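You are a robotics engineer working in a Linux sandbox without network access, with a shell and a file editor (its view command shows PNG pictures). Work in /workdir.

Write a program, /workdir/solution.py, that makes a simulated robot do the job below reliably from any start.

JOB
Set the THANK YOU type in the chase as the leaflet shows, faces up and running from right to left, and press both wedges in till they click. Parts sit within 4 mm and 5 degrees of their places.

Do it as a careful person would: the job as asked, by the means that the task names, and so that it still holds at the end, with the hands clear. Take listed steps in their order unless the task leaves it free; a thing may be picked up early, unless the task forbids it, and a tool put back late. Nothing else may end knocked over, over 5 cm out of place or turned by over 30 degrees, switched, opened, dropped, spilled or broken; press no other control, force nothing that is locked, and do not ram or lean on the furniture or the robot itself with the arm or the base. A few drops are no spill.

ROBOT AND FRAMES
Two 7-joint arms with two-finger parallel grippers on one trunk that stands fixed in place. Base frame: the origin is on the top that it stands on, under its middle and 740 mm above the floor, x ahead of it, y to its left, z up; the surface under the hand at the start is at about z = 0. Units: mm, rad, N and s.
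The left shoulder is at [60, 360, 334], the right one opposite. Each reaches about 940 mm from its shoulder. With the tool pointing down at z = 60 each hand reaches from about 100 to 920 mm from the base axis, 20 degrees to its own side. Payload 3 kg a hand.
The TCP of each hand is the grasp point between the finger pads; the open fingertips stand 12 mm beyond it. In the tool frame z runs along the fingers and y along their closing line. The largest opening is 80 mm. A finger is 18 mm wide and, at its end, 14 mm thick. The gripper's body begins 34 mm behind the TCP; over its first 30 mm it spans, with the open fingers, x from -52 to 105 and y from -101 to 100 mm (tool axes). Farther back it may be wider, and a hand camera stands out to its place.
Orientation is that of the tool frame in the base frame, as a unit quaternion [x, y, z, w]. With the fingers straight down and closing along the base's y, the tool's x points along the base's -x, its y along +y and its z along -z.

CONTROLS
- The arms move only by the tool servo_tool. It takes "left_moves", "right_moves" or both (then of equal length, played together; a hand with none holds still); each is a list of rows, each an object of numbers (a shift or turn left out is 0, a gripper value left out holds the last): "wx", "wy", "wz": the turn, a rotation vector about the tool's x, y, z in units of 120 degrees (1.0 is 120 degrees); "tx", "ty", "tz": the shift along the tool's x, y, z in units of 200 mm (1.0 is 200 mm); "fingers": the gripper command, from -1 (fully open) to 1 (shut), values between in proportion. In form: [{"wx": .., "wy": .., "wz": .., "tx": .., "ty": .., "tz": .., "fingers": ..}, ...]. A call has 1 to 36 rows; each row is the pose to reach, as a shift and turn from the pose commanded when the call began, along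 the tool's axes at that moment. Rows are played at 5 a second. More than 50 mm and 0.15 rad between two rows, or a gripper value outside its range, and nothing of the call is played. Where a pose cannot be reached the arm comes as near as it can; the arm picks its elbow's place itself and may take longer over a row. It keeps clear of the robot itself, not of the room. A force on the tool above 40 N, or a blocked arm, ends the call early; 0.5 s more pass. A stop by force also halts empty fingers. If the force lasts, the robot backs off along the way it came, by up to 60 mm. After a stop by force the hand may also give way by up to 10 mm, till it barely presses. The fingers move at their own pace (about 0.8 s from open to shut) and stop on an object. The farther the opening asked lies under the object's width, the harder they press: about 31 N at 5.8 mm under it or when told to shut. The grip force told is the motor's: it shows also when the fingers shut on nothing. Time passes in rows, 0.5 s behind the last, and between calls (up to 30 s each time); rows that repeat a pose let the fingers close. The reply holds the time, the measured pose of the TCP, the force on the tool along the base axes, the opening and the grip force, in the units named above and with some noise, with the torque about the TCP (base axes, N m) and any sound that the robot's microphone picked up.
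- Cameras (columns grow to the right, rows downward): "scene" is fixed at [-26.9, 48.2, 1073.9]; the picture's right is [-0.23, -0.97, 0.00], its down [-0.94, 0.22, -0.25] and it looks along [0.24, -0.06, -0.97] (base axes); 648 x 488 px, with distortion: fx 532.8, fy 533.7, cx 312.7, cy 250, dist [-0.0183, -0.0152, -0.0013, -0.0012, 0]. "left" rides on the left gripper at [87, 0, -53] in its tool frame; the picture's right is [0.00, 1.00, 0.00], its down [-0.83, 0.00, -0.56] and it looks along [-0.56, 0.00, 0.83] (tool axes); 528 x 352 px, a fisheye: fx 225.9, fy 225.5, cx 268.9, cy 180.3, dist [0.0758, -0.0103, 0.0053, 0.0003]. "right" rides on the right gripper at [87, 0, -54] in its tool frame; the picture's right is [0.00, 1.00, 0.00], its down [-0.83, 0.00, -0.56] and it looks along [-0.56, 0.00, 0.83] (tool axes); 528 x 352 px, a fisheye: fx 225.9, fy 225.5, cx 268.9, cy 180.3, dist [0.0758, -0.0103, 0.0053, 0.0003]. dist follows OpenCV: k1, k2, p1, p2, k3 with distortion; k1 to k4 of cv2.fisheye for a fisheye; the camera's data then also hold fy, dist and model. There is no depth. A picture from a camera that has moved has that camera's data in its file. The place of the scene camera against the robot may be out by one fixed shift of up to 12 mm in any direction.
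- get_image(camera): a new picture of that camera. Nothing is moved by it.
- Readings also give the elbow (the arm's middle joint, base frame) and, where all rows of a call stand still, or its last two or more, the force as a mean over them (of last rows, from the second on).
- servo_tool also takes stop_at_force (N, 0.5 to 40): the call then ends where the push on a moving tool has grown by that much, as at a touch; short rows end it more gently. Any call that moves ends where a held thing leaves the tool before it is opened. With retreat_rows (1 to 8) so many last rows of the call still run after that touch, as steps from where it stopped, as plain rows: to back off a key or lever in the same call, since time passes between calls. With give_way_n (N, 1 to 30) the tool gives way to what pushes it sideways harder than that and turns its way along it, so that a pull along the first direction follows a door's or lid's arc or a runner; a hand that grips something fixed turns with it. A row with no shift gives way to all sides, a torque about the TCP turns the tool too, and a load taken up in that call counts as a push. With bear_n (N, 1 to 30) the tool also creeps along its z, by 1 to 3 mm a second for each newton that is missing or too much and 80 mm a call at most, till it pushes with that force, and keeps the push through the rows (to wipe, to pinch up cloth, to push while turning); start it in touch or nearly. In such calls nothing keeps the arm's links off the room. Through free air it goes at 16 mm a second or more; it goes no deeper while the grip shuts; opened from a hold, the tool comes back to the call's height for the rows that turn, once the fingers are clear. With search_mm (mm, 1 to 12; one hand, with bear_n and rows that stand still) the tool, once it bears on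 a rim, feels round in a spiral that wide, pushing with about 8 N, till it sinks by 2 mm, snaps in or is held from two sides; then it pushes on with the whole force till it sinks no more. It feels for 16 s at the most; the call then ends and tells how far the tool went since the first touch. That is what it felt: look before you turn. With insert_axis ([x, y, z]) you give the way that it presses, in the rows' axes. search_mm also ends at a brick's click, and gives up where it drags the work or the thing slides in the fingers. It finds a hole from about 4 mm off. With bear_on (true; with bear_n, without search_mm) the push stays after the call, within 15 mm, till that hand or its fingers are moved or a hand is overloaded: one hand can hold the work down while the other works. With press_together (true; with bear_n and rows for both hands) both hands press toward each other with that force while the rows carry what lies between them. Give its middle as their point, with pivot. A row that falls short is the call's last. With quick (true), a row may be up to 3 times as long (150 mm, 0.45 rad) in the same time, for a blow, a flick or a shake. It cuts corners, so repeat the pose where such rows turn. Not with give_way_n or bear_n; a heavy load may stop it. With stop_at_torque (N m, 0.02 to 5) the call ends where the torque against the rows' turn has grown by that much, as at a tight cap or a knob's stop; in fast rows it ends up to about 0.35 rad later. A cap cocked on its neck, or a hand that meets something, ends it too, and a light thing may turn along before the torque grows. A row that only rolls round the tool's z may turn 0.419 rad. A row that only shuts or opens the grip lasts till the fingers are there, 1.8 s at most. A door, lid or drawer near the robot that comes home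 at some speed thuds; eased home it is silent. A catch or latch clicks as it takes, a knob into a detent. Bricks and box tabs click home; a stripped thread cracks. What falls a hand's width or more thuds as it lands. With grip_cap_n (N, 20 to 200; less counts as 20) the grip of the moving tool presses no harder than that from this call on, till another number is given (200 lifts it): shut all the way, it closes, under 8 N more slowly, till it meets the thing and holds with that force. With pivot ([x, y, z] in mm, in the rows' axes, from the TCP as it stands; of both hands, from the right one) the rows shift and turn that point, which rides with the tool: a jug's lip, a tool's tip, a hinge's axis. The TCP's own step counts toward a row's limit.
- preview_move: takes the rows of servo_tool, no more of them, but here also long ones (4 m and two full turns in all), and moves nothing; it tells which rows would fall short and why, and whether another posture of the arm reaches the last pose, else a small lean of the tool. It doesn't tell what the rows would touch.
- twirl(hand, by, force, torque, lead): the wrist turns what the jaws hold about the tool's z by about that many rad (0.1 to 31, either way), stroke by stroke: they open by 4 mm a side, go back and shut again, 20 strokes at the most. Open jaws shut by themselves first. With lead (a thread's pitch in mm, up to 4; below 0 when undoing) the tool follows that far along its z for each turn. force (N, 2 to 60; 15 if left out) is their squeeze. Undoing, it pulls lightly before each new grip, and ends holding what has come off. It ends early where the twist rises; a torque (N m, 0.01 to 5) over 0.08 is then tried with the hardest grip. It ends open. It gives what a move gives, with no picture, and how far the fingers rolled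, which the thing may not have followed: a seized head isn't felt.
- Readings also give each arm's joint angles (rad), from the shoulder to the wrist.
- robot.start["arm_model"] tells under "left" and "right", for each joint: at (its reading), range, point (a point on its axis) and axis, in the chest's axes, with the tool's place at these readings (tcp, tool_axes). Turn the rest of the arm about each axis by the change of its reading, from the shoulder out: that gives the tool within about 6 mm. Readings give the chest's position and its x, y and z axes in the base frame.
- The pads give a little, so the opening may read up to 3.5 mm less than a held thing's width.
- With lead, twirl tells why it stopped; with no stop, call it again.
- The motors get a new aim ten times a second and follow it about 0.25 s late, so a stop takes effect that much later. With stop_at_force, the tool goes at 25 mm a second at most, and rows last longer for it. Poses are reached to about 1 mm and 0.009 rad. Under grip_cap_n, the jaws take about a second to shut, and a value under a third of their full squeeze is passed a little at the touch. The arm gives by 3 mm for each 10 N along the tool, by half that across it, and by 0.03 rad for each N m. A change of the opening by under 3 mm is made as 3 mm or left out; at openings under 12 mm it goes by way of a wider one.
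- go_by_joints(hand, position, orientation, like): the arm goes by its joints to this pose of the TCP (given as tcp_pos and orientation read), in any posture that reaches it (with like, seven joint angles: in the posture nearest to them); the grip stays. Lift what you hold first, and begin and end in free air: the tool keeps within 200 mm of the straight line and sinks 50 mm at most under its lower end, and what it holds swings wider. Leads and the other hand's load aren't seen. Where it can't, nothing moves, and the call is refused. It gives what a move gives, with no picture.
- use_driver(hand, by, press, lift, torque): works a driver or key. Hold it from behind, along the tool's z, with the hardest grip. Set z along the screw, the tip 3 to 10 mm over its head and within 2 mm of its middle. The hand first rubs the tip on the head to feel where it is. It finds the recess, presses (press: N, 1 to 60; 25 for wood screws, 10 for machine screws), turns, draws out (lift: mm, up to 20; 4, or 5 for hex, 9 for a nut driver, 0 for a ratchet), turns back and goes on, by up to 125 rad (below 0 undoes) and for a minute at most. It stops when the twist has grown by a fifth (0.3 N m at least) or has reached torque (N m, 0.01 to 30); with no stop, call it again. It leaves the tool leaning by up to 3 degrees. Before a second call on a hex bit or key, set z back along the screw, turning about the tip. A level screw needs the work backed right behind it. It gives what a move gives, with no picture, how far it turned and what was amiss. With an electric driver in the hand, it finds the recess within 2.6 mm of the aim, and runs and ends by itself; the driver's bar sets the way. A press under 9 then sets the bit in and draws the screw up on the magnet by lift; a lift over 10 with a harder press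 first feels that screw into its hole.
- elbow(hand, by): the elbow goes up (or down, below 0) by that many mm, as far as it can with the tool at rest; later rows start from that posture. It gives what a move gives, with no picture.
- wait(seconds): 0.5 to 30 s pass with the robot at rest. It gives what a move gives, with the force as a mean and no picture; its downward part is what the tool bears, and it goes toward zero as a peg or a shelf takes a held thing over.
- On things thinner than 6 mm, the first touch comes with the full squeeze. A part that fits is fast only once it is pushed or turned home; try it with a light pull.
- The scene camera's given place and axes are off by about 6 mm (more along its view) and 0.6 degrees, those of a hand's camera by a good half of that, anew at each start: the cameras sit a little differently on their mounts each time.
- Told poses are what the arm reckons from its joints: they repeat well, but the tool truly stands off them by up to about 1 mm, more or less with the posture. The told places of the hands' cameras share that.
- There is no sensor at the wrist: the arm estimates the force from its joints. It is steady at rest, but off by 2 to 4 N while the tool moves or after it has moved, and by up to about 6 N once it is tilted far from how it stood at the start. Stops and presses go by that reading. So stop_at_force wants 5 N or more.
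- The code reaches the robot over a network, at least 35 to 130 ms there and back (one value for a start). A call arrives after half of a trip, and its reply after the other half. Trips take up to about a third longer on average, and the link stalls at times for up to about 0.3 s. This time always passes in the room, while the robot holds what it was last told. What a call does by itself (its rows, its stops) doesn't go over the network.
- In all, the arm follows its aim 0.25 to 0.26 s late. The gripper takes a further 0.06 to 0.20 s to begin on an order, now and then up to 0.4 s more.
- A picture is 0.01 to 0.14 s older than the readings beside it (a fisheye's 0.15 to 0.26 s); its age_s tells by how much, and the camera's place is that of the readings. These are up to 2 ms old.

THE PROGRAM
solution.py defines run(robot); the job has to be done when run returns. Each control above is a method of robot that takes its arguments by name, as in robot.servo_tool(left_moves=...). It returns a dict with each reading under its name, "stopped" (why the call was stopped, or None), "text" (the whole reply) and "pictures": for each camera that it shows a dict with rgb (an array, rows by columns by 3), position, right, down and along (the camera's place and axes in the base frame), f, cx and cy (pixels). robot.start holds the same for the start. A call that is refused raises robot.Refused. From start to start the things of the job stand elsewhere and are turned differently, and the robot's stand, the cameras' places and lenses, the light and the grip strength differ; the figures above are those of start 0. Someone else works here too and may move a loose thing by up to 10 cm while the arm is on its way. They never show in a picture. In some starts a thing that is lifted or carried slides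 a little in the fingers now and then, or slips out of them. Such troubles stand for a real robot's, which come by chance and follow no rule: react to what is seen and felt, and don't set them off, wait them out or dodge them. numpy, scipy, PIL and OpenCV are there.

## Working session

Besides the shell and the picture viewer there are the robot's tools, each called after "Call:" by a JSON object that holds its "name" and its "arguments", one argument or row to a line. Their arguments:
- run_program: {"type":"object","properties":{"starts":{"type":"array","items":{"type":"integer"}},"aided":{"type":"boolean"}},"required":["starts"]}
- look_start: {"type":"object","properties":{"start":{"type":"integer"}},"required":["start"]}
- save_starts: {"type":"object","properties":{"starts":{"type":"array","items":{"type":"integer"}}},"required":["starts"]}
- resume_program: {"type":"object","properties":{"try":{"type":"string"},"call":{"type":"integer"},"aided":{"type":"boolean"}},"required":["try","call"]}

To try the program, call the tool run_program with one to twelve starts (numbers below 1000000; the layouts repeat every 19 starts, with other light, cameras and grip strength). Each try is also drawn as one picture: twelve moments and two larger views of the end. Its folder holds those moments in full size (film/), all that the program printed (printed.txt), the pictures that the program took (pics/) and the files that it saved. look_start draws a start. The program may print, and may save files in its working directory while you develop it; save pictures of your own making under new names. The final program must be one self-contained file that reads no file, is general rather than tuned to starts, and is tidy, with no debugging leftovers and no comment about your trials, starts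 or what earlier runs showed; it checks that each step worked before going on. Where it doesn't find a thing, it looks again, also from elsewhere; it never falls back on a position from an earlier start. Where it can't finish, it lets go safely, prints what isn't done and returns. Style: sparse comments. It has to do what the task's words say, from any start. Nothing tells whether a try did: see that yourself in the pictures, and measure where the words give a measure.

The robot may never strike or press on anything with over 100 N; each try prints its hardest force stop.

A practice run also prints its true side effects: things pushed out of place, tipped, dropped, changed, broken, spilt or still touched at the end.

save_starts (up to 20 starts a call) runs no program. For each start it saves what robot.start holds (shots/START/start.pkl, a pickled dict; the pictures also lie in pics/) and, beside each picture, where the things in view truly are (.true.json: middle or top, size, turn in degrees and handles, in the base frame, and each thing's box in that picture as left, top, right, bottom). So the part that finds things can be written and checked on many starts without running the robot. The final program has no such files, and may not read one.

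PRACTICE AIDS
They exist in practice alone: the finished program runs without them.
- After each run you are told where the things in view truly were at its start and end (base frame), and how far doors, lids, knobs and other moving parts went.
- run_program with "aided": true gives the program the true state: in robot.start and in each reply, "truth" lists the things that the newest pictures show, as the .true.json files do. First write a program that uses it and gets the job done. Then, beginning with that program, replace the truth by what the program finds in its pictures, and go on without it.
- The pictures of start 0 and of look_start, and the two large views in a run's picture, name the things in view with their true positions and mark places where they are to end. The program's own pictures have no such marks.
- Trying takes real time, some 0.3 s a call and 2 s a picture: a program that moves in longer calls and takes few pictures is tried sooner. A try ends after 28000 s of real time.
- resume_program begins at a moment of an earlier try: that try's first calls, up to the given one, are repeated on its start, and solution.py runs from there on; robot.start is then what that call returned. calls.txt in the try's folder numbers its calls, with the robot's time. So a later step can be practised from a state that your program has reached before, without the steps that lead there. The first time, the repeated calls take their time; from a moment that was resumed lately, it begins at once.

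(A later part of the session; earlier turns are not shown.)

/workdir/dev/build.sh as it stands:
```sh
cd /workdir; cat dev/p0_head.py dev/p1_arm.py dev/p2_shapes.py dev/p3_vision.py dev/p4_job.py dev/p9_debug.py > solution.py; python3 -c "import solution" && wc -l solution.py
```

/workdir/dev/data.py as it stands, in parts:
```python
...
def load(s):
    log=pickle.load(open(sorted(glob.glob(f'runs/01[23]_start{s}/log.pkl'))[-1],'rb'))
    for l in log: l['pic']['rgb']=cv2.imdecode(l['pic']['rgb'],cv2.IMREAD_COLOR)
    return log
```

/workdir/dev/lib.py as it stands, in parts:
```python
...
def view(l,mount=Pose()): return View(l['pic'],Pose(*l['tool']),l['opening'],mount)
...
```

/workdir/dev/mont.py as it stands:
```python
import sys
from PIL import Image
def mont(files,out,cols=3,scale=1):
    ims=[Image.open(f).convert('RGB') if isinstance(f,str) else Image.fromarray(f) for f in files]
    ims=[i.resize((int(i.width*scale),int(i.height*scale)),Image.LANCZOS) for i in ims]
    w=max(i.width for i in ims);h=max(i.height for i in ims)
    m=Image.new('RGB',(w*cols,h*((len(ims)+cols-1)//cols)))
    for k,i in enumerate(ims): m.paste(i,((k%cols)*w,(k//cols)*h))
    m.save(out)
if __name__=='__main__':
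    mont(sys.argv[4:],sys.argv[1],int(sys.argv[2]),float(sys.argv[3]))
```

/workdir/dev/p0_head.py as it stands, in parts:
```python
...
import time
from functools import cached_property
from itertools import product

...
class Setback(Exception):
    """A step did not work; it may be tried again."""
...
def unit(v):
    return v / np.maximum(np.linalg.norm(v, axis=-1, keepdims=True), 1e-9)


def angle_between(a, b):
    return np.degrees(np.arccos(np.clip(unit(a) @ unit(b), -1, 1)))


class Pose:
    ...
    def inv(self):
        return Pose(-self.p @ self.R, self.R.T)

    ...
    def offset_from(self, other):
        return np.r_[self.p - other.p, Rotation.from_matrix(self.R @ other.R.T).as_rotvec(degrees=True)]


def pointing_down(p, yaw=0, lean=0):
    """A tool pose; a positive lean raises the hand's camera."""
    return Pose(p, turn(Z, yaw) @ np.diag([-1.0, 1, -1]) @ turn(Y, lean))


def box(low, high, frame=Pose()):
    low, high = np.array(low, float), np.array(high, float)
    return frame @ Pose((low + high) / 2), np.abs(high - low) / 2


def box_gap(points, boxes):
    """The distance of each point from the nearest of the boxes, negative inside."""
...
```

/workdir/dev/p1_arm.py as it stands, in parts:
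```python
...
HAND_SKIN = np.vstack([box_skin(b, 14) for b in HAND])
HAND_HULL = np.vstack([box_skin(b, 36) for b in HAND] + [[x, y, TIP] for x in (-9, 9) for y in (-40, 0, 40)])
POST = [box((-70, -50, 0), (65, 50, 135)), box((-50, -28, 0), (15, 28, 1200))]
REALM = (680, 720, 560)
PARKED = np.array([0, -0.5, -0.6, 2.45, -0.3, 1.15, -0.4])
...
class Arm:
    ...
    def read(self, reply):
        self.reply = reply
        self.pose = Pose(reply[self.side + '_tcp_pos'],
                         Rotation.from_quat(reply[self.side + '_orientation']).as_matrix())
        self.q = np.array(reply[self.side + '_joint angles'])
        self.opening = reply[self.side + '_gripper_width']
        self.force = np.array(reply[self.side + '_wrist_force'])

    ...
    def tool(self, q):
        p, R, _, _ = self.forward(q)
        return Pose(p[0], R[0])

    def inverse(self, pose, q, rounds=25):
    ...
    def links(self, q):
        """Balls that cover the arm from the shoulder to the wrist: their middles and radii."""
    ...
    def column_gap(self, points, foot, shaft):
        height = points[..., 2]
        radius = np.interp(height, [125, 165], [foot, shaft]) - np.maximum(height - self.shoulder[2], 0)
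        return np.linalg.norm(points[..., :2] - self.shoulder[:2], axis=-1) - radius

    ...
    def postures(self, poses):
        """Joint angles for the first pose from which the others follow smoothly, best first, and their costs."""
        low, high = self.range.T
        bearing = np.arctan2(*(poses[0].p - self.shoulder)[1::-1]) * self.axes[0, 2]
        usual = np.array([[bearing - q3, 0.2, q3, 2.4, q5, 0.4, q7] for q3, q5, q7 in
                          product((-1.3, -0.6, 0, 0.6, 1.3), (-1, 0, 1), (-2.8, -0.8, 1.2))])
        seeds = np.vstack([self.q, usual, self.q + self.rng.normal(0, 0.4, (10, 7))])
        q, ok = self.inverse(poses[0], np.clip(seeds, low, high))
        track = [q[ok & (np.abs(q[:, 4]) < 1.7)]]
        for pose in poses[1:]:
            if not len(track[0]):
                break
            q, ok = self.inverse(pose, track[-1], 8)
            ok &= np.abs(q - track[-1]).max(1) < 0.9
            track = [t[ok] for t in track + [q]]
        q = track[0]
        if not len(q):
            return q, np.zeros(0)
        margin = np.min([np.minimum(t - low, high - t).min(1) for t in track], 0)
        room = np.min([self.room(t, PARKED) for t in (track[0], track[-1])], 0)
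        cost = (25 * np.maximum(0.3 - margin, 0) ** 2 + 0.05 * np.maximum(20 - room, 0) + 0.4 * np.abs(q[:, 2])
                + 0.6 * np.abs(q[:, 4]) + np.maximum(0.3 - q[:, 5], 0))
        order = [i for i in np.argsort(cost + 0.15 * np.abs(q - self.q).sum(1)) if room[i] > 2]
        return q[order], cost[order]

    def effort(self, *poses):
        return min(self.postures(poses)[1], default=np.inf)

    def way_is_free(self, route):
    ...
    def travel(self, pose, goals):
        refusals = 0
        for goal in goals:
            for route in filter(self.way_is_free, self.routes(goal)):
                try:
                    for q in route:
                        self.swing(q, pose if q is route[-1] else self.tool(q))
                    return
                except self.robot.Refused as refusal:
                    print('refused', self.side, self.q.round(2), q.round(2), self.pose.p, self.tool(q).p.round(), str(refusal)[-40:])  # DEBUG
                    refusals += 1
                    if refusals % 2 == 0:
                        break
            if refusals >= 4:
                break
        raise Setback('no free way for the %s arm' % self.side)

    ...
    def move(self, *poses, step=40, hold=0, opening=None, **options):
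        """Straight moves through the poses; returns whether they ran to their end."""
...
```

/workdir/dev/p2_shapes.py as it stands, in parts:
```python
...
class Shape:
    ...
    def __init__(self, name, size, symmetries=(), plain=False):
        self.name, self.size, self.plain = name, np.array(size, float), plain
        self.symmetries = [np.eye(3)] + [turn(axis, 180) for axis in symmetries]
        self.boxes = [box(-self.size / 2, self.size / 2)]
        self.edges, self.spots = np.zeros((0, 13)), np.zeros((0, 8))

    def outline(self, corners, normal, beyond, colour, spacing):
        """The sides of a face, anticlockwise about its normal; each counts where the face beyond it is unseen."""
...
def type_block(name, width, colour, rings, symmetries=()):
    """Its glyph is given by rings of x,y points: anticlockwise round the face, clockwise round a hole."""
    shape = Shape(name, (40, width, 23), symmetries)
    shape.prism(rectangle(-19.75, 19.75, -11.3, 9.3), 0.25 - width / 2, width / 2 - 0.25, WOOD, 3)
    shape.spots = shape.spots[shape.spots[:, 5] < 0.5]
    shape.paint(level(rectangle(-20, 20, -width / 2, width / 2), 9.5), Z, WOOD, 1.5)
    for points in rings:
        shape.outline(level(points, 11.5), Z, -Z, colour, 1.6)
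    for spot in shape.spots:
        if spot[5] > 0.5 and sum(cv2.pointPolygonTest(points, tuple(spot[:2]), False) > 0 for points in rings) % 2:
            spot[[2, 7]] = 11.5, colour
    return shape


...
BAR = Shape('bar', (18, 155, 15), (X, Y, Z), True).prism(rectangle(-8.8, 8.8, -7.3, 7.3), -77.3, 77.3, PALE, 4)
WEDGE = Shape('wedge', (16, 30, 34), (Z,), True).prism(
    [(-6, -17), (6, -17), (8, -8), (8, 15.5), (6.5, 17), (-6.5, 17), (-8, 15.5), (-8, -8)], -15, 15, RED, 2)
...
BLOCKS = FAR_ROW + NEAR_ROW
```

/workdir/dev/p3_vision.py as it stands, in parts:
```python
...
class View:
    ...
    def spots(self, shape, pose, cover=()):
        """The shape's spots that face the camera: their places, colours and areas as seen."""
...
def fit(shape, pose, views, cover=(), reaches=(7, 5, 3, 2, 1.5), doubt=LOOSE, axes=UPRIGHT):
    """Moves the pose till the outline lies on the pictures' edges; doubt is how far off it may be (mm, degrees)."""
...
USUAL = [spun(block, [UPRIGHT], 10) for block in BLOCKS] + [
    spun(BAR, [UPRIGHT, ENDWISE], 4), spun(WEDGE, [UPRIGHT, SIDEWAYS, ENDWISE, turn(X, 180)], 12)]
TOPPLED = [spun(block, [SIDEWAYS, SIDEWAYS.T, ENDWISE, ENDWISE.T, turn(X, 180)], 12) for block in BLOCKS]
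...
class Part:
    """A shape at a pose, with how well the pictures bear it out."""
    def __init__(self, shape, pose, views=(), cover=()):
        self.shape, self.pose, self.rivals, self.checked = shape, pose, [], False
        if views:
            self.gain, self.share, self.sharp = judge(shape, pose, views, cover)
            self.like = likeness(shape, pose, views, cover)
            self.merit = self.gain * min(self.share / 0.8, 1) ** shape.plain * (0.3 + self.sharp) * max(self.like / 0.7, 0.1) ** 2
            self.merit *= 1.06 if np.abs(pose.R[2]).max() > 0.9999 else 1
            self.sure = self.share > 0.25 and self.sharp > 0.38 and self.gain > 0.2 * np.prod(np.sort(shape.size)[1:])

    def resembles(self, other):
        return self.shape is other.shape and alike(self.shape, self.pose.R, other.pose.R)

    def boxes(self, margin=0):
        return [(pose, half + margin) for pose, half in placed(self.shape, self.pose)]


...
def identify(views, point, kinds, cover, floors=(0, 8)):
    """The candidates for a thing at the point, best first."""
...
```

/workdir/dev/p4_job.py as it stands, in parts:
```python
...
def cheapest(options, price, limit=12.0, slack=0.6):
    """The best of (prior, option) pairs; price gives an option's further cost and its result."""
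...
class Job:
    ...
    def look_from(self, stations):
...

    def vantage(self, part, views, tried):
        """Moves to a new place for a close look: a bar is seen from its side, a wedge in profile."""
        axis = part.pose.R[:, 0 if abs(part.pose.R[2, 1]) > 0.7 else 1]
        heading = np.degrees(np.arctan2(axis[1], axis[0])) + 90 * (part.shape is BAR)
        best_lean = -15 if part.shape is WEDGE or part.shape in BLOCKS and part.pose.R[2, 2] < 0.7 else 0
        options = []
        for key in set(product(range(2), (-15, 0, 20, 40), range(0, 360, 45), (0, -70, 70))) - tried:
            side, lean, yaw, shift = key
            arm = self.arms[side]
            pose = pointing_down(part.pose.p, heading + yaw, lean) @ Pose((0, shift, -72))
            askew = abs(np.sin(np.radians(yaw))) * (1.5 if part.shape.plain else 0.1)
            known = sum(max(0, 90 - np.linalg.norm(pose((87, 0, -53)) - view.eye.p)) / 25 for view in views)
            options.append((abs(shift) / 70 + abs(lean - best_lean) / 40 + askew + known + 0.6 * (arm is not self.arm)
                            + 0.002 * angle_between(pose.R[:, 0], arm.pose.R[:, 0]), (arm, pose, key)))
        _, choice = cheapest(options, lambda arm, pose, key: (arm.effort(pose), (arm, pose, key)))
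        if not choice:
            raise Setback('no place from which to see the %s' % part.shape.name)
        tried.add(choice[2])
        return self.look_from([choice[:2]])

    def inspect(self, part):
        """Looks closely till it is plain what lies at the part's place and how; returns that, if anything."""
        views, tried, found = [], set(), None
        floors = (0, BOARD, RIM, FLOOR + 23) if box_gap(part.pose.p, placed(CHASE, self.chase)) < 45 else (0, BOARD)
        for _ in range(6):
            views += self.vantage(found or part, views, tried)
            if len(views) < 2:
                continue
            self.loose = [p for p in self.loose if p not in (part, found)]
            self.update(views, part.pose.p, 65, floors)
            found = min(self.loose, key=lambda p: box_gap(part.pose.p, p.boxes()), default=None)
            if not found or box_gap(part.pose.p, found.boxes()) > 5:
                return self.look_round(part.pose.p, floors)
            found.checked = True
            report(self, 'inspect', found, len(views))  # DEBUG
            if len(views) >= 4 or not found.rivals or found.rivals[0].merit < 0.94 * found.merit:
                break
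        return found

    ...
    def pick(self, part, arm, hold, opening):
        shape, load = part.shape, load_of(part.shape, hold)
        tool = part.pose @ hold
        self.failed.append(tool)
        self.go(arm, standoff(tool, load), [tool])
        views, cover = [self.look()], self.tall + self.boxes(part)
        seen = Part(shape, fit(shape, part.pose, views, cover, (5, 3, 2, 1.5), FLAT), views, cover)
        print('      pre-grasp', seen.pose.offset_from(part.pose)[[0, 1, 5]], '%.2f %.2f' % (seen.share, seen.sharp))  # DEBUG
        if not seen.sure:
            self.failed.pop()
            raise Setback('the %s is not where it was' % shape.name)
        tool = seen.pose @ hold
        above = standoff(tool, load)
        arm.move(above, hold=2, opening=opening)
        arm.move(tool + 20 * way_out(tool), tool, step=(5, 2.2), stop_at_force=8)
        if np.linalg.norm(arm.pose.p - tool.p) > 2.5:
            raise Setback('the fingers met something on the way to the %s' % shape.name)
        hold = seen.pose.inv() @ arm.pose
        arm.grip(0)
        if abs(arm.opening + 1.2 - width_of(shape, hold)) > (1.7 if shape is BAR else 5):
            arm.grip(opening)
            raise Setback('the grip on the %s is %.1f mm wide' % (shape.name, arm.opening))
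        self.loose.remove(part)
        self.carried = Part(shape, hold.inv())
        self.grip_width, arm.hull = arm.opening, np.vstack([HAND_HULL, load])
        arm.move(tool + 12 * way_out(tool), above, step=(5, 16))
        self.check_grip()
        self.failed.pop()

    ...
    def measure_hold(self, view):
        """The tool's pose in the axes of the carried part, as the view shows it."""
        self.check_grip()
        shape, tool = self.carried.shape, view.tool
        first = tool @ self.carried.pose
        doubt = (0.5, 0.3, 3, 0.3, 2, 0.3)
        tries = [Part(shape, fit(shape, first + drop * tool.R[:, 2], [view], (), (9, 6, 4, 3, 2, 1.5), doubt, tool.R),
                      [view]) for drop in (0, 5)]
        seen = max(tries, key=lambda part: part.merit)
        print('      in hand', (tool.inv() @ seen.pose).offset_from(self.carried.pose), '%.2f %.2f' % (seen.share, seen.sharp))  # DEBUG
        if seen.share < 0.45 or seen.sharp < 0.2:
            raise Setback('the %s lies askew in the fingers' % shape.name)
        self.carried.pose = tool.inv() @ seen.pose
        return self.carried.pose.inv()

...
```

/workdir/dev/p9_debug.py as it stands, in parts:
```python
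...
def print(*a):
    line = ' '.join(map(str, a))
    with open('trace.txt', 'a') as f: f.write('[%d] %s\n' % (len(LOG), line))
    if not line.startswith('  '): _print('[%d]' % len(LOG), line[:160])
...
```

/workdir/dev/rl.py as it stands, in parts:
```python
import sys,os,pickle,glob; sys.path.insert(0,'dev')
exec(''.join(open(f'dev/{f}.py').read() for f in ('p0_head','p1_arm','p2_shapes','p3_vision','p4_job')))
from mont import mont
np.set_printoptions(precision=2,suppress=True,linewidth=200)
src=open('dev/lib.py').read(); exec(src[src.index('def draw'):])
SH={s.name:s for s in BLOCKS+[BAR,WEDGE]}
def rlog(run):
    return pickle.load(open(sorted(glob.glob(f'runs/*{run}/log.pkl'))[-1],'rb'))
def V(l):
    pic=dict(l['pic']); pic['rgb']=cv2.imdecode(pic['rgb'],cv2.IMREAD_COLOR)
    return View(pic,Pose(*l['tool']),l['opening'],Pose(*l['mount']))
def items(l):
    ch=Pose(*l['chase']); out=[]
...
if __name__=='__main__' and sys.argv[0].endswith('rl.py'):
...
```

```bash
cd /workdir; python3 - <<'EOF'
s=open('dev/p3_vision.py').read()
a=s.index("            self.merit = self.gain * min(self.share / 0.8"); b=s.index("    def resembles")
s=s[:a]+'''            self.faced = max(unit(view.eye.p - pose.p) @ pose.R[:, 2] for view in views)
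            evenness = 1 if shape.plain else 3 * (self.faced < 0.2)
            self.merit = (self.gain * np.clip(self.share / (0.8 if shape.plain else 0.9), 0, 1) ** evenness
                          * (0.3 + self.sharp) * max(self.like / 0.7, 0.1) ** 2)
            self.merit *= 1.06 if np.abs(pose.R[2]).max() > 0.9999 else 1
            self.sure = (self.share > 0.25 and self.sharp > (0.28 if self.share > 0.6 else 0.38)
                         and self.gain > 0.2 * np.prod(np.sort(shape.size)[1:]))

'''+s[b:]
open('dev/p3_vision.py','w').write(s)
EOF
cat > dev/t17.py <<'EOF'
exec(open('dev/rl.py').read())
# toppled / hard cases: run, picture numbers, name
CASES=[('015_start0',(35,36,37,38),'letter a'),('015_start0',(43,44),'letter a'),('015_start0',(62,63),'letter a'),('015_start0',(65,66,67),'letter a'),
('015_start2',(67,68,69,70),'letter k'),('015_start2',(73,74,75,76),'letter k'),('015_start2',(77,78),'letter k'),('015_start2',(88,89,90),'letter k'),('015_start2',(92,93),'letter k'),('015_start2',(102,103,104,105),'letter k'),('015_start2',(121,122,123,124),'letter k')]
logs={}
for run,pics,name in CASES:
    log=logs.setdefault(run,None) or rlog(run); logs[run]=log
    t=[t for i in pics for t in log[i-1]['truth'] if name in t['name']][0]
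    vs=[V(log[i-1]) for i in pics]
    for n in range(2,len(vs)+1):
        t0=time.time(); c=np.array(t['centre'])+[2,-2,0]
        F=identify(vs[:n],c,USUAL,[]); u=F[0].share if F else 0
        F=sorted(F+identify(vs[:n],c,TOPPLED,[]),key=lambda p:-p.merit)
        if not F: print(run,pics[:n],'NONE'); continue
        p=F[0]; R=p.pose.R; r=next((q for q in F if q.pose.R[:,2]@R[:,2]<.7),None)
        print(run[-1],pics[n-1],n,p.shape.name,'yaw %d tilt %d'%(np.degrees(np.arctan2(-R[1,1],-R[0,1])),angle_between(R[:,2],Z)),'true',t['yaw'],t['tilt'],'d',(p.pose.p-t['centre']).round(1),'%.2f %.2f faced %.2f'%(p.share,p.sharp,p.faced),'other stance %.2f'%(r.merit/p.merit if r else 0),'usual %.2f'%u,'%.0fs'%(time.time()-t0))
EOF
python3 dev/t17.py & (python3 dev/t13.py 2>&1 | cut -c1-150 | tail -30 > /tmp/t13.txt); wait; cat /tmp/t13.txt
```

```text
0 36 2 O yaw 156 tilt 160 true -20.0 17 d [-2.9  0.6 -2.4] 0.80 0.42 faced -0.39 other stance 0.67 usual 0.81 1s
0 37 3 K yaw -20 tilt 18 true -20.0 17 d [-0.1  1.2  0.2] 0.85 0.32 faced 0.70 other stance 0.85 usual 0.85 1s
0 38 4 K yaw -20 tilt 17 true -20.0 17 d [-0.6  1.3  0.4] 0.86 0.31 faced 0.70 other stance 0.99 usual 0.86 1s
0 44 2 A yaw 48 tilt 90 true 49.0 90 d [0.1 0.4 0.2] 0.88 0.67 faced 0.56 other stance 0.00 usual 0.00 1s
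015_start0 (62, 63) NONE
0 66 2 K yaw -131 tilt 94 true 49.0 90 d [-0.7  0.9 -0.6] 0.99 0.72 faced -0.07 other stance 0.00 usual 0.00 1s
0 67 3 A yaw 47 tilt 90 true 49.0 90 d [-0.1  0.7 -0.2] 0.82 0.44 faced 0.54 other stance 0.00 usual 0.00 1s
2 68 2 H yaw -136 tilt 170 true 41.0 171 d [-1.   1.3 -0.3] 0.89 0.56 faced -0.66 other stance 0.82 usual 0.00 1s
2 69 3 K yaw 41 tilt 170 true 41.0 171 d [-1.2  1.   0.1] 0.94 0.67 faced -0.57 other stance 0.00 usual 0.00 1s
2 70 4 K yaw -138 tilt 171 true 41.0 171 d [-1.   0.9 -0. ] 0.95 0.69 faced -0.57 other stance 0.00 usual 0.00 1s
2 74 2 K yaw 43 tilt 90 true 44.0 90 d [ 0.2 -0.3  0.4] 1.00 0.91 faced -0.53 other stance 0.00 usual 0.00 1s
2 75 3 K yaw -132 tilt 91 true 44.0 90 d [-0.7 -0.  -0.3] 1.00 0.66 faced -0.08 other stance 0.00 usual 0.00 1s
2 76 4 K yaw 44 tilt 90 true 44.0 90 d [-0.1 -0.3  0.1] 0.90 0.55 faced 0.53 other stance 0.00 usual 0.00 2s
2 78 2 K yaw 45 tilt 90 true 44.0 90 d [0.1 1.8 1.4] 0.72 0.40 faced 0.51 other stance 0.00 usual 0.00 1s
2 89 2 K yaw 90 tilt 90 true -90.0 90 d [-0.7  1.7  0.2] 0.89 0.67 faced 0.00 other stance 0.00 usual 0.00 1s
2 90 3 K yaw -90 tilt 90 true -90.0 90 d [-0.6  1.7  0.1] 0.83 0.61 faced 0.51 other stance 0.00 usual 0.00 1s
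2 93 2 K yaw -89 tilt 90 true -90.0 90 d [-0.6  2.1  0.1] 0.72 0.53 faced 0.54 other stance 0.00 usual 0.00 1s
2 103 2 K yaw -90 tilt 90 true -90.0 90 d [-0.7  1.8 -0. ] 0.70 0.53 faced 0.56 other stance 0.00 usual 0.00 1s
2 104 3 K yaw -89 tilt 90 true -90.0 90 d [-0.9  1.5 -0.3] 0.68 0.58 faced 0.58 other stance 0.07 usual 0.00 1s
2 105 4 K yaw -89 tilt 90 true -90.0 90 d [-1.   1.6 -0.3] 0.77 0.56 faced 0.58 other stance 0.00 usual 0.00 1s
2 122 2 K yaw -74 tilt 94 true -69.0 90 d [-1.3  1.5  0.8] 0.82 0.38 faced 0.43 other stance 0.00 usual 0.00 1s
2 123 3 K yaw -68 tilt 90 true -69.0 90 d [-0.5  0.6 -0.2] 0.77 0.55 faced 0.59 other stance 0.00 usual 0.00 1s
2 124 4 K yaw -68 tilt 90 true -69.0 90 d [-0.7  0.6 -0.3] 0.78 0.52 faced 0.59 other stance 0.00 usual 0.00 1s
8 wedge wedge [292.0, -330.0, 16.0] 90 [-1.08 -0.34 -0.2 ] 0 0 955 0.97 0.92 0.70 wedge 0.93
8 bar bar [255.0, -530.0, 14.0] 19 [-0.7  -1.03  0.25] 0 0 2796 0.98 0.85 0.70 bar 0.94
  8s
11 wedge wedge [246.0, -111.0, 13.0] 83 [-0.89  0.29  0.09] 0 0 775 0.94 0.86 0.70 wedge 0.98
11 wedge wedge [297.0, -287.0, 16.0] 90 [-0.86  0.4  -0.32] 0 0 948 0.92 0.87 0.70 wedge 0.92
11 bar bar [365.0, -295.0, 16.0] 0 [-2.35 -2.07 -7.  ] 1 89 1938 0.79 0.41 0.70 None 0.00
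  7s
12 wedge wedge [260.0, -354.0, 16.0] 90 [-0.71  0.15  0.  ] 0 0 958 0.95 0.87 0.70 wedge 0.96
12 wedge wedge [281.0, -428.0, 16.0] 90 [ 0.05 -0.57 -0.  ] 0 0 830 0.87 0.75 0.70 wedge 0.95
  7s
13 wedge wedge [241.0, -264.0, 12.0] 88 [-0.82  0.54 -0.5 ] 1 0 853 0.96 0.91 0.70 wedge 0.96
  7s
14 wedge wedge [190.0, -410.0, 12.0] 95 [ 0.37  0.73 -0.47] 0 0 951 0.91 0.80 0.70 wedge 0.99
14 wedge wedge [223.0, -355.0, 16.0] 90 [0.66 0.81 0.24] 0 0 1003 0.99 0.89 0.70 wedge 0.99
14 bar bar [244.0, -502.0, 16.0] 0 [ 0.36  1.25 -0.31] 0 14 2501 0.99 0.58 0.70 bar 0.86
14 bar bar [327.0, -527.0, 15.0] 6 [1.   1.59 0.67] 0 5 2456 0.97 0.56 0.70 bar 0.78
  7s
15 NONE letter o block[469.0, 51.0, 13.0]
15 wedge wedge [244.0, -229.0, 13.0] 81 [ 0.67 -0.15 -0.24] 0 0 815 0.96 0.86 0.70 wedge 1.00
15 wedge wedge [258.0, -403.0, 16.0] 90 [-0.11 -0.07 -0.49] 0 0 847 0.83 0.76 0.70 wedge 0.91
  7s
17 wedge wedge [280.0, -227.0, 16.0] 90 [-0.   -0.12  0.34] 1 0 924 0.94 0.79 0.70 wedge 0.94
17 wedge wedge [297.0, -278.0, 16.0] 90 [-0.32  0.29  0.91] 0 0 948 0.95 0.71 0.70 wedge 1.00
17 bar bar [355.0, -320.0, 16.0] 0 [ 0.96 -0.48 -1.53] 1 1 1905 0.72 0.66 0.70 bar 0.91
17 bar bar [406.0, -289.0, 16.0] 0 [ 0.99  8.07 -0.21] 0 1 1912 0.71 0.70 0.70 bar 0.78
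  7s
18 wedge wedge [228.0, -467.0, 16.0] 90 [-0.78  0.69 -1.49] 0 1 977 0.93 0.83 0.70 wedge 1.00
18 wedge wedge [262.0, -423.0, 16.0] 90 [-0.46  0.83 -0.57] 0 0 963 0.94 0.78 0.70 wedge 0.92
  7s
[-0.11 -0.1  -0.29  0.14  0.45  0.8   0.68] [1.32 1.2  0.67 0.85 1.51 0.96 0.86] [-2.35 -2.07 -7.   -0.93 -2.41  0.57  0.41]
```

```bash
cd /workdir; cat > dev/t18.py <<'EOF'
exec(open('dev/rl.py').read())
class Rb: pass
rb=Rb(); rb.start=pickle.load(open('shots/2/start.pkl','rb'))
L,R_=Arm(rb,'left'),Arm(rb,'right'); L.other,R_.other=R_,L
for a,q,p in ((R_,[.9,.3,.5,2.3,-.5,1.1,-3.5],[187.4,65.8,129.6]),(R_,[.8,.4,.6,2.2,-.7,1.2,-3.4],[190,68.7,111.8]),(R_,[.8,.5,.7,2.2,-.8,1.3,-3.4],[192,80,99]),(R_,[.9,.5,.6,2.2,-.8,1.2,-3.4],[191,74,105]),(L,[1.3,.5,.1,2,0,.9,-3],[179.8,-184.2,89.6]),(L,[1.3,.4,.1,2,0,1,-3],[179,-184,140])):
    q=np.array(q); t=a.tool(q); q=a.inverse(Pose(p,t.R),q[None])[0]
    balls,r=a.links(q); t=a.tool(q[0])
    g=box_gap(balls[0],POST)-r; h=box_gap(t(HAND_SKIN),POST)
    far,fr=a.other.links(PARKED)
    print(a.side,t.p,'z',t.R[:,2],'x',t.R[:,0],'post: ball',g.argmin(),g.min().round(),balls[0][g.argmin()],'hand',h.min().round(),'other arm',(np.linalg.norm(balls[0][:,None]-far[0],axis=-1)-r[:,None]-fr).min().round(), 'own col', (a.column_gap(balls[0][9:],86,62)-r[9:]).min().round())
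print(R_.range, L.tool(PARKED).p, R_.tool(PARKED).p)
EOF
python3 dev/t18.py; grep -h -i "refus" runs/015_start2/calls.txt | head -3 | cut -c1-300
```

```text
right [187.4  65.8 129.6] z [ 0.23 -0.46 -0.86] x [-0.46  0.73 -0.51] post: ball 13 28.0 [ 82.35  70.54 340.32] hand 25.0 other arm 37.0 own col 323.0
right [190.   68.7 111.8] z [ 0.34 -0.46 -0.82] x [-0.42  0.7  -0.57] post: ball 13 20.0 [ 75.87  66.88 317.79] hand 14.0 other arm 29.0 own col 313.0
right [192.  80.  99.] z [ 0.42 -0.5  -0.76] x [-0.52  0.56 -0.65] post: ball 13 28.0 [ 70.37  85.19 300.59] hand 16.0 other arm 20.0 own col 331.0
right [191.  74. 105.] z [ 0.42 -0.44 -0.79] x [-0.55  0.57 -0.61] post: ball 13 14.0 [ 68.94  65.62 306.22] hand 16.0 other arm 28.0 own col 312.0
left [ 179.8 -184.2   89.6] z [-0.09  0.24 -0.97] x [ 0.3  -0.92 -0.26] post: ball 5 53.0 [ 68.06 128.31 570.43] hand 135.0 other arm 25.0 own col 401.0
left [ 179. -184.  140.] z [-0.08  0.24 -0.97] x [ 0.3  -0.92 -0.26] post: ball 7 68.0 [139.68  48.58 583.06] hand 146.0 other arm 27.0 own col 439.0
[[-2.86  2.86]
 [-1.73  1.73]
 [-2.86  2.86]
 [ 0.1   3.04]
 [-2.86  2.86]
 [-0.58  3.12]
 [-3.65  2.08]] [385.83 613.88 344.07] [ 385.85 -613.78  344.16]
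```

```bash
cd /workdir; python3 - <<'EOF'
s=open('dev/p4_job.py').read()
def rep(a,b):
    global s
    assert s.count(a)==1,a
    s=s.replace(a,b)
a=s.index("    def vantage"); b=s.index("    def inspect")
s=s[:a]+'''    def vantage(self, part, views, tried):
        """Moves to a new place for a close look: a block is seen by its face, a bar side-on, a wedge in profile."""
        centre, R = part.pose.p, part.pose.R
        axis = R[:, 0 if abs(R[2, 1]) > 0.7 else 1]
        heading = np.degrees(np.arctan2(axis[1], axis[0])) + 90 * (part.shape is BAR)
        face = R[:, 2] if part.shape in BLOCKS and R[2, 2] > -0.5 else Z
        urge = 0 if part.shape is WEDGE else 3 if any(unit(v.eye.p - centre) @ face > 0.7 for v in views) else 10
        options = []
        for key in set(product(range(2), (-15, 0, 20, 40), range(0, 360, 45), (0, -70, 70))) - tried:
            side, lean, yaw, shift = key
            arm = self.arms[side]
            pose = pointing_down(centre, heading + yaw, lean) @ Pose((0, shift, -72))
            eye = pose((87, 0, -53))
            askew = (abs(np.sin(np.radians(yaw))) * (1.5 if part.shape.plain else 0.1)
                     + urge * max(0, 0.78 - unit(eye - centre) @ face) + abs(lean + 15 * (part.shape is WEDGE)) / 40)
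            known = sum(max(0, 90 - np.linalg.norm(eye - view.eye.p)) / 25 for view in views)
            options.append((abs(shift) / 70 + askew + known + 0.6 * (arm is not self.arm)
                            + 0.002 * angle_between(pose.R[:, 0], arm.pose.R[:, 0]), (arm, pose, key)))
        _, choice = cheapest(options, lambda arm, pose, key: (arm.effort(pose), (arm, pose, key)), 16)
        if not choice:
            raise Setback('no place from which to see the %s' % part.shape.name)
        tried.add(choice[2])
        return self.look_from([choice[:2]])

'''+s[b:]
rep('''            if len(views) >= 4 or not found.rivals or found.rivals[0].merit < 0.94 * found.merit:
''','''            if len(views) >= 4 or found.is_plain_to_see():
''')
rep('''        if not seen.sure:
            self.failed.pop()
''','''        if not seen.sure:
            seen = Part(shape, part.pose, views, cover)
        if not seen.sure and seen.share < 0.5:
            self.failed.pop()
''')
open('dev/p4_job.py','w').write(s)

s=open('dev/p3_vision.py').read()
rep('''    def boxes(self, margin=0):''','''    def is_plain_to_see(self):
        """Whether no other reading of the pictures comes close; of a toppled block only its face's side counts."""
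        rivals, face = self.rivals, self.pose.R[:, 2]
        if self.shape in BLOCKS:
            if face[2] > -0.7 and self.faced < (0.7 if face[2] > 0.7 else 0.45):
                return False
            rivals = [part for part in rivals if face[2] > 0.7 or part.pose.R[:, 2] @ face < 0.7]
        return not rivals or rivals[0].merit < 0.94 * self.merit

    def boxes(self, margin=0):''')
open('dev/p3_vision.py','w').write(s)

s=open('dev/p1_arm.py').read()
rep("POST = [box((-70, -50, 0), (65, 50, 135)), box((-50, -28, 0), (15, 28, 1200))]","POST = [box((-70, -58, 0), (73, 58, 143)), box((-50, -36, 0), (23, 36, 1200))]")
rep("0.05 * np.maximum(20 - room, 0)","0.1 * np.maximum(24 - room, 0)")
rep('''            if refusals >= 4:
                break
        raise''','''            if refusals and np.abs(goal - self.q).max() < 0.5 and self.way_is_free([goal]) and self.move(pose, step=15):
                return
            if refusals >= 4:
                break
        raise''')
open('dev/p1_arm.py','w').write(s)
EOF
sh dev/build.sh
```

```text
1481 solution.py
```

Call:
{"name": "run_program", "arguments": {
  "starts": [0,1],
  "aided": true
}}

```text
start 0: the program ran to its end; ended at 1017 s after 506 calls; force stops 0; side effects: none; picture: runs/016_start0/film.png
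truly, at the start (base frame, mm): letter t block middle [369.0, 238.0, 20.0], turned -92.0 degrees; letter h block middle [290.0, 108.0, 20.0], turned -92.0 degrees; letter a block middle [468.0, 343.0, 18.0], turned -20.0 degrees; letter n block middle [443.0, 170.0, 20.0], turned -92.0 degrees; letter k block middle [295.0, 306.0, 20.0], turned -92.0 degrees; spacer bar middle [359.0, -284.0, 16.0], turned 18.0 degrees; heart ornament middle [368.0, 172.0, 20.0], turned -92.0 degrees; letter y block middle [478.0, 260.0, 20.0], turned -17.0 degrees; letter o block middle [473.0, 96.0, 20.0], turned 30.0 degrees; letter u block middle [191.0, 258.0, 12.0], turned -37.0 degrees; flower ornament middle [174.0, 134.0, 12.0], turned 60.0 degrees; spacer bar middle [253.0, -394.0, 16.0], turned -94.0 degrees; locking wedge middle [296.0, -363.0, 16.0], turned 15.0 degrees; locking wedge middle [308.0, -399.0, 16.0], turned -163.0 degrees; type leaflet middle [611.0, -92.0, 133.0], turned -89.0 degrees; type chase middle [340.0, -70.0, 10.0], turned -90.0 degrees
truly, at the end (base frame, mm): letter t block middle [387.0, -134.0, 19.0], turned -90.0 degrees; letter h block middle [387.0, -103.0, 19.0], turned -90.0 degrees; letter a block middle [387.0, -71.0, 19.0], turned -90.0 degrees; letter n block middle [387.0, -40.0, 19.0], turned -90.0 degrees; letter k block middle [387.0, -9.0, 19.0], turned -90.0 degrees; spacer bar middle [358.0, -69.0, 15.0], turned -90.0 degrees; heart ornament middle [329.0, -129.0, 19.0], turned -90.0 degrees; letter y block middle [329.0, -96.0, 19.0], turned -90.0 degrees; letter o block middle [329.0, -68.0, 19.0], turned -90.0 degrees; letter u block middle [328.0, -42.0, 19.0], turned -90.0 degrees; flower ornament middle [212.0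, 91.0, 12.0], turned -180.0 degrees; spacer bar middle [253.0, -394.0, 16.0], turned -94.0 degrees; locking wedge middle [296.0, -363.0, 16.0], turned 15.0 degrees; locking wedge middle [308.0, -399.0, 16.0], turned -163.0 degrees; furniture board middle [343.0, -362.0, 4.0], turned -87.0 degrees
[84] other posture [ 0.1 -0.  -0.2  2.4 -0.1  1.  -0.1] [-0.2 -0.   0.   2.4 -0.1  1.  -0.1]
[102] Setback: the heart lies askew in the fingers
[107] Setback: the heart lies askew in the fingers
[112] Setback: the heart lies askew in the fingers
[137] Setback: the flower lies askew in the fingers
[142] Setback: the flower lies askew in the fingers
[147] Setback: the flower lies askew in the fingers
[152] Setback: the flower lies askew in the fingers
[153] end: seated 10 clicked 0 time 1016 cpu 187

start 1: the program ran to its end; ended at 891 s after 440 calls; force stops 0; side effects: none; picture: runs/016_start1/film.png
truly, at the start (base frame, mm): letter t block middle [479.0, 331.0, 20.0], turned -76.0 degrees; letter h block middle [462.0, 84.0, 20.0], turned -11.0 degrees; letter a block middle [425.0, 357.0, 16.0], turned 80.0 degrees; letter n block middle [434.0, 177.0, 20.0], turned -91.0 degrees; letter k block middle [265.0, 398.0, 12.0], turned -47.0 degrees; spacer bar middle [410.0, -320.0, 16.0], turned -90.0 degrees; heart ornament middle [358.0, 178.0, 20.0], turned -91.0 degrees; letter y block middle [473.0, 243.0, 20.0], turned 28.0 degrees; letter o block middle [300.0, 79.0, 20.0], turned 91.0 degrees; letter u block middle [196.0, 262.0, 12.0], turned 38.0 degrees; flower ornament middle [165.0, 146.0, 12.0], turned 96.0 degrees; spacer bar middle [371.0, -294.0, 16.0], turned -90.0 degrees; locking wedge middle [322.0, -243.0, 16.0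], turned -171.0 degrees; locking wedge middle [256.0, -339.0, 16.0], turned -136.0 degrees; type leaflet middle [601.0, -85.0, 133.0], turned -92.0 degrees; type chase middle [340.0, -70.0, 10.0], turned -90.0 degrees
truly, at the end (base frame, mm): letter t block middle [387.0, -134.0, 19.0], turned -90.0 degrees; letter h block middle [387.0, -103.0, 19.0], turned -90.0 degrees; letter a block middle [387.0, -71.0, 19.0], turned -90.0 degrees; letter n block middle [387.0, -40.0, 19.0], turned -90.0 degrees; letter k block middle [387.0, -8.0, 19.0], turned -90.0 degrees; spacer bar middle [149.0, -167.0, 8.0], turned -135.0 degrees; heart ornament middle [328.0, -129.0, 19.0], turned -90.0 degrees; letter y block middle [329.0, -96.0, 19.0], turned -90.0 degrees; letter o block middle [329.0, -68.0, 19.0], turned 90.0 degrees; letter u block middle [329.0, -42.0, 19.0], turned -90.0 degrees; flower ornament middle [212.0, 91.0, 12.0], turned 180.0 degrees; spacer bar middle [358.0, -70.0, 15.0], turned -90.0 degrees; locking wedge middle [322.0, -243.0, 16.0], turned -172.0 degrees; locking wedge middle [256.0, -339.0, 16.0], turned -136.0 degrees
[88] Setback: the flower lies askew in the fingers
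[93] Setback: the flower lies askew in the fingers
[98] Setback: the flower lies askew in the fingers
[103] Setback: the flower lies askew in the fingers
[108] Setback: the flower lies askew in the fingers
[113] Setback: the flower lies askew in the fingers
[118] Setback: the flower lies askew in the fingers
[119] end: seated 10 clicked 0 time 891 cpu 91
```

```bash
cd /workdir; cut -c1-150 runs/016_start0/trace.txt | grep -v "chase \[" | sed -n '/^\[8[0-9]\]/,/^\[11[8]\]/p' | head -48;  python3 dev/rl.py 016_start0 1.5 102 137 96 97
```

```text
[84] other posture [ 0.1 -0.  -0.2  2.4 -0.1  1.  -0.1] [-0.2 -0.   0.   2.4 -0.1  1.  -0.1]
[88]   survey heart(367,171) wedge(295,-362) flower(173,133) wedge(308,-398) bar(359,-284) bar(252,-394) Y(477,261) O(473,96) U(190,258) K(294,305)
[90]     seen K [294.9 306.   20.2] yaw -91 tilt 0 0.78 0.65 rival 0.33 2 | true letter k block [-0.1  0.   0.2] yaw -92 tilt 0
[90]     K set 1.0 
[91]       pre-grasp [0.3 0.4 0.4] 0.77 0.67
[92]       in hand [-0.   0.2 -0.3 -0.  -0.4  0. ] 0.94 0.42
[92]       seat [-0.  -0.3  0.2] None [-1.1  0.8  1. ]
[93]       confirm [ 0.3 -0.3  0.2 -0.7 -0.2 -0.2] 0.65 0.70
[95]     seen bar [ 359.9 -282.9   14.9] yaw 18 tilt 1 0.96 0.88 rival 0.73 2 | true spacer bar [ 0.9  1.1 -1.1] yaw 18 tilt 0
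[95]     bar set 0.0 
[96]       pre-grasp [ 0.6 -0.2  0. ] 1.00 0.60
[97]       in hand [ 1.2 -0.3  0.4 -0.   1.1 -0.2] 0.73 0.48
[97]       seat [-0.9 -0.2  0.1] None [ 0.4 -0.8 -1.2]
[98]       confirm [-2.4  0.9 -0.  -0.4 -0.  -0.8] 0.90 0.66
[100]     seen heart [367.8 172.2  19.5] yaw -90 tilt 0 0.76 0.76 rival 0.43 2 | true heart ornament [-0.2  0.2 -0.5] yaw -92 tilt 0
[100]     heart set 0.4 
[101]       pre-grasp [-0.1  0.  -0.1] 0.71 0.80
[102]       in hand [-0.2 -0.1  0.7 -0.   1.6 -0. ] 0.66 0.15
[102] Setback: the heart lies askew in the fingers
[103]       in hand [-0.1 -0.3 -1.2  0.   0.2 -0.1] 0.93 0.76
[103]       put down [-0.  -0.5  0.9] None
[105]     seen heart [ 244.8 -229.3   11.5] yaw 90 tilt 0 0.82 0.78 rival 0.44 2 | true heart ornament [ 0.8  0.7 -0.5] yaw 90 tilt 0
[105]     heart set 0.1 
[106]       pre-grasp [-0.1 -0.1 -0.3] 0.82 0.76
[107]       in hand [-0.1  0.2  0.2  0.1 -1.5 -0. ] 0.56 0.18
[107] Setback: the heart lies askew in the fingers
[108]       in hand [ 0.4  0.1 -0.8  0.  -0.1 -0.1] 0.93 0.80
[108]       put down [ 0.1 -0.5  0.9] stopped in row 18 (left hand): the force on the tool changed by as much as was asked; the commanded pose now lie
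[110]     seen heart [ 244.6 -229.2   11.5] yaw 90 tilt 0 0.81 0.76 rival 0.44 2 | true heart ornament [ 0.6  0.8 -0.5] yaw 90 tilt 0
[110]     heart set 0.1 
[111]       pre-grasp [0.2 0.1 0. ] 0.81 0.75
[112]       in hand [ 0.1  0.1  0.3  0.1 -0.2 -0.1] 0.62 0.19
[112] Setback: the heart lies askew in the fingers
[113]       in hand [ 0.3 -0.2 -0.8  0.  -0.  -0.1] 0.93 0.79
[113]       put down [-0.2 -0.8  0.5] None
[115]     seen heart [ 244.5 -229.4   11.5] yaw 90 tilt 0 0.82 0.76 rival 0.43 2 | true heart ornament [ 0.5  0.6 -0.5] yaw 90 tilt 0
[115]     heart set 0.1 
[116]       pre-grasp [ 0.4 -0.4 -0.4] 0.81 0.73
[117]       in hand [ 0.2  0.1 -0.2  0.1 -0.5 -0.1] 0.61 0.21
[117]       seat [-0.3  0.6 -0.9] None [-0.6  3.7 -0.6]
[118]       confirm [-0.1 -0.4  0.2  0.  -0.1  0.5] 0.67 0.65
```

View /workdir/pics/b.png

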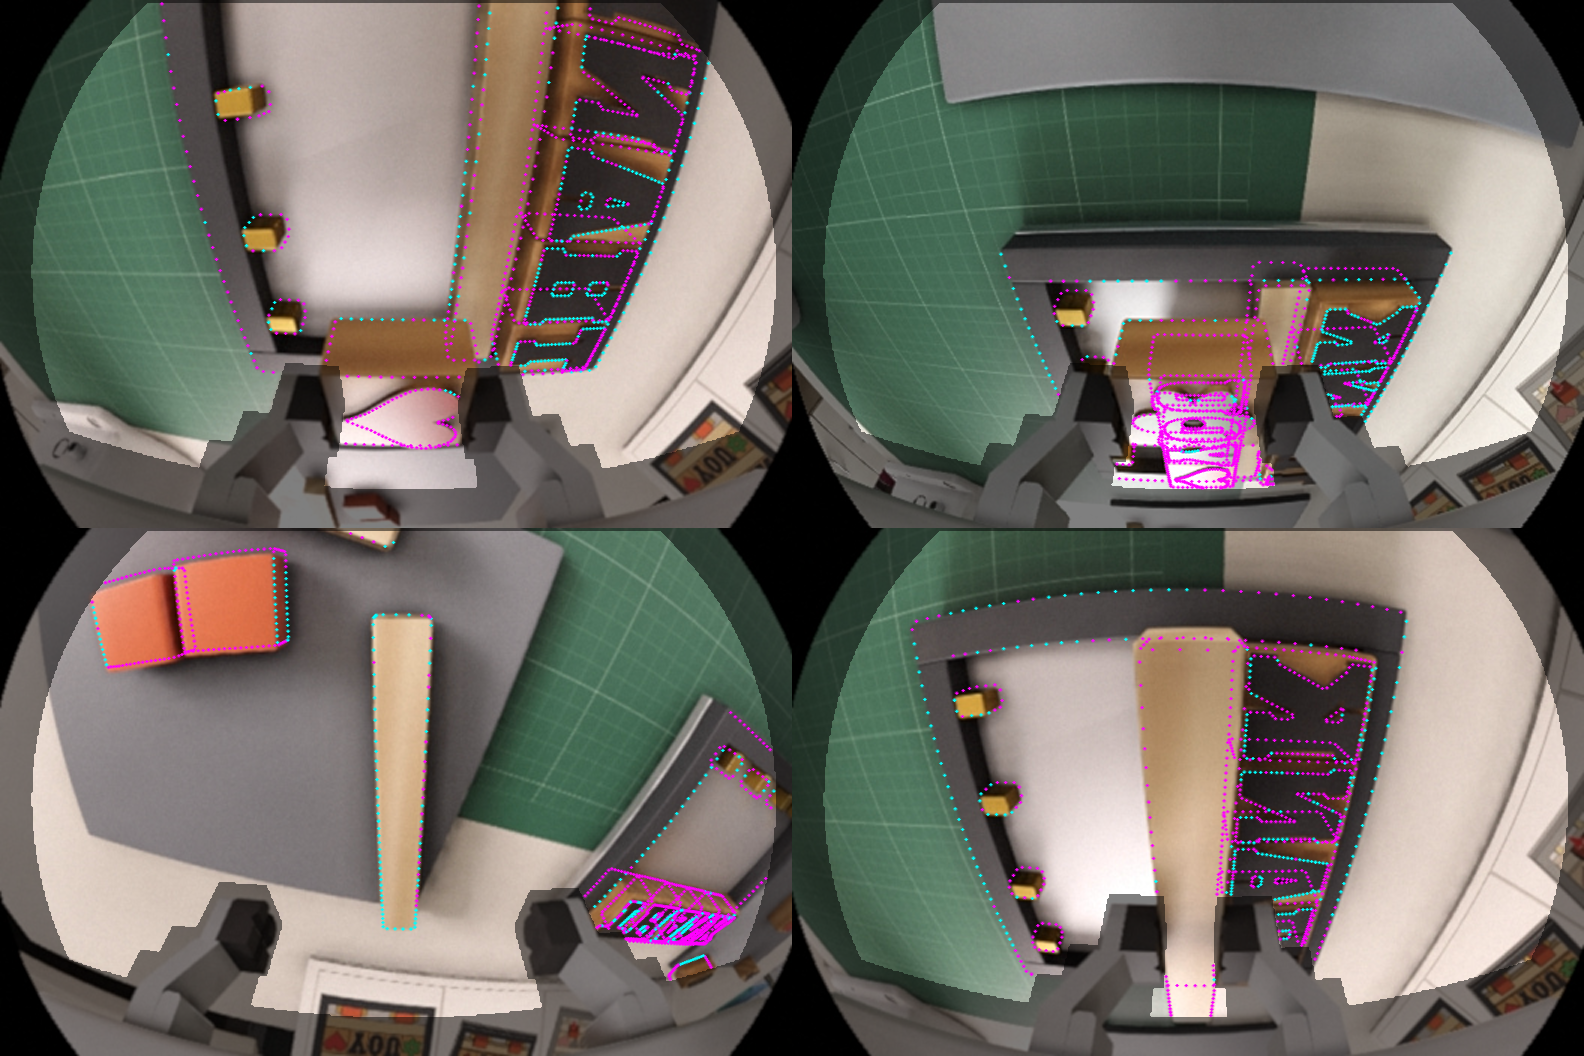

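```bash
cd /workdir; python3 - <<'EOF'
def rep(a,b):
    global s
    assert s.count(a)==1,a
    s=s.replace(a,b)
s=open('dev/p2_shapes.py').read()
rep("        self.edges, self.spots = np.zeros((0, 13)), np.zeros((0, 8))\n","        self.edges, self.spots = np.zeros((0, 13)), np.zeros((0, 8))\n        self.body = self\n")
rep("    shape.spots = shape.spots[shape.spots[:, 5] < 0.5]\n","    shape.spots = shape.spots[shape.spots[:, 5] < 0.5]\n    shape.body = copy(shape)\n")
open('dev/p2_shapes.py','w').write(s)
s=open('dev/p0_head.py').read()
rep("from functools import cached_property\n","from copy import copy\n")
open('dev/p0_head.py','w').write(s)
s=open('dev/p4_job.py').read()
rep('''        seen = max(tries, key=lambda part: part.merit)
''','''        seen = Part(shape.body, max(tries, key=lambda part: part.merit).pose, [view])
''')
open('dev/p4_job.py','w').write(s)
EOF
cat > dev/t16.py <<'EOF'
exec(open('dev/rl.py').read())
for run in sys.argv[1:]:
  for i,l in enumerate(rlog(run)):
    if l['carried']:
        shape=SH[l['carried'][0]]; view=V(l); tool=view.tool; c=Pose(*l['carried'][1]); first=tool@c
        tries=[Part(shape,fit(shape,first+drop*tool.R[:,2],[view],(),(9,6,4,3,2,1.5),(0.5,0.3,3,0.3,2,0.3),tool.R),[view]) for drop in (0,5)]
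        p=max(tries,key=lambda p:p.merit); b=Part(shape.body,p.pose,[view])
        print(i+1,shape.name,(tool.inv()@p.pose).offset_from(c)[[0,2,4]].round(1),'%.2f %.2f | %.2f %.2f'%(p.share,p.sharp,b.share,b.sharp),end=' ;  ')
EOF
python3 dev/t16.py 016_start0; sed -n '/^\[7[5-9]\]/p' runs/016_start0/trace.txt | cut -c1-160 | tail -12
```

```text
28 T [ 0.1 -0.7 -0.2] 0.86 0.44 | 1.00 0.54 ;  33 H [-0.2  0.2  0.1] 0.94 0.38 | 1.00 0.50 ;  38 A [ 0.3 -0.2  0.4] 0.93 0.38 | 1.00 0.53 ;  43 N [-0.3 -0.3 -0.3] 0.94 0.31 | 1.00 0.44 ;  92 K [-0.  -0.3 -0.4] 0.94 0.41 | 1.00 0.49 ;  97 bar [ 1.5 -0.2  0.4] 0.74 0.53 | 0.74 0.53 ;  102 heart [-0.2  0.7  1.6] 0.66 0.15 | 1.00 0.29 ;  103 heart [-0.1 -1.1  0.2] 0.93 0.77 | 1.00 0.77 ;  107 heart [-0.2  0.4 -1.3] 0.57 0.18 | 1.00 0.40 ;  108 heart [ 0.4 -0.8 -0.1] 0.93 0.78 | 1.00 0.80 ;  112 heart [ 0.1  0.2 -0.3] 0.61 0.19 | 1.00 0.43 ;  113 heart [ 0.3 -0.8  0.1] 0.93 0.76 | 1.00 0.77 ;  117 heart [ 0.1 -0.1 -0.3] 0.61 0.21 | 1.00 0.45 ;  122 Y [ 0.1 -0.8 -0.9] 0.85 0.33 | 0.99 0.38 ;  127 O [ 0.3  0.4 -0. ] 0.91 0.26 | 0.98 0.23 ;  132 U [ 0.4 -1.1 -0.9] 0.92 0.55 | 1.00 0.47 ;  137 flower [ 0.3  0.4 -0.1] 0.68 0.15 | 1.00 0.43 ;  138 flower [ 0.6 -0.4  0.1] 0.85 0.55 | 1.00 0.71 ;  142 flower [-0.   0.1 -0.5] 0.65 0.13 | 1.00 0.44 ;  143 flower [-0.2  0.2  0.4] 0.94 0.69 | 1.00 0.73 ;  147 flower [-0.4  0.2 -0.3] 0.67 0.09 | 1.00 0.29 ;  148 flower [-0.4 -0.8  0.2] 0.94 0.71 | 1.00 0.74 ;  152 flower [-0.1 -0.  -0.1] 0.68 0.14 | 1.00 0.47 ;  153 flower [ 0.  -1.2  0.1] 0.94 0.73 | 1.00 0.74 ;  
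```

```bash
cd /workdir; sed -n '/^\[4[4-9]\]/,/^\[88\]/p' runs/016_start0/trace.txt | cut -c1-200; sed -i 's/if seen.share < 0.45 or seen.sharp < 0.2:/if seen.share < (0.45 if shape.plain else 0.75):/' dev/p4_job.py; python3 dev/rl.py 016_start0 1 45 46 47 48 49 50;  sh dev/build.sh
```

```text
[44]       chase [-0.4  0.1  0.4 -0.1] 0.55
[44]       confirm [-0.  -0.1  0.2  0.1 -0.2 -0.1] 0.68 0.68
[58]   survey heart(367,172) wedge(296,-362) flower(173,133) wedge(307,-399) bar(359,-283) Y(478,261) bar(253,-393) O(474,97)
[72]   survey heart(367,172) wedge(296,-362) flower(173,133) wedge(307,-399) bar(359,-283) T(478,261) bar(253,-394) O(474,97)
[74]     seen Y [477.9 260.3  19.5] yaw -15 tilt 0 0.76 0.56 rival 0.68 2 | true letter y block [-0.1  0.3 -0.5] yaw -17 tilt 0
[84] other posture [ 0.1 -0.  -0.2  2.4 -0.1  1.  -0.1] [-0.2 -0.   0.   2.4 -0.1  1.  -0.1]
[88]   survey heart(367,171) wedge(295,-362) flower(173,133) wedge(308,-398) bar(359,-284) bar(252,-394) Y(477,261) O(473,96) U(190,258) K(294,305)
1483 solution.py
```

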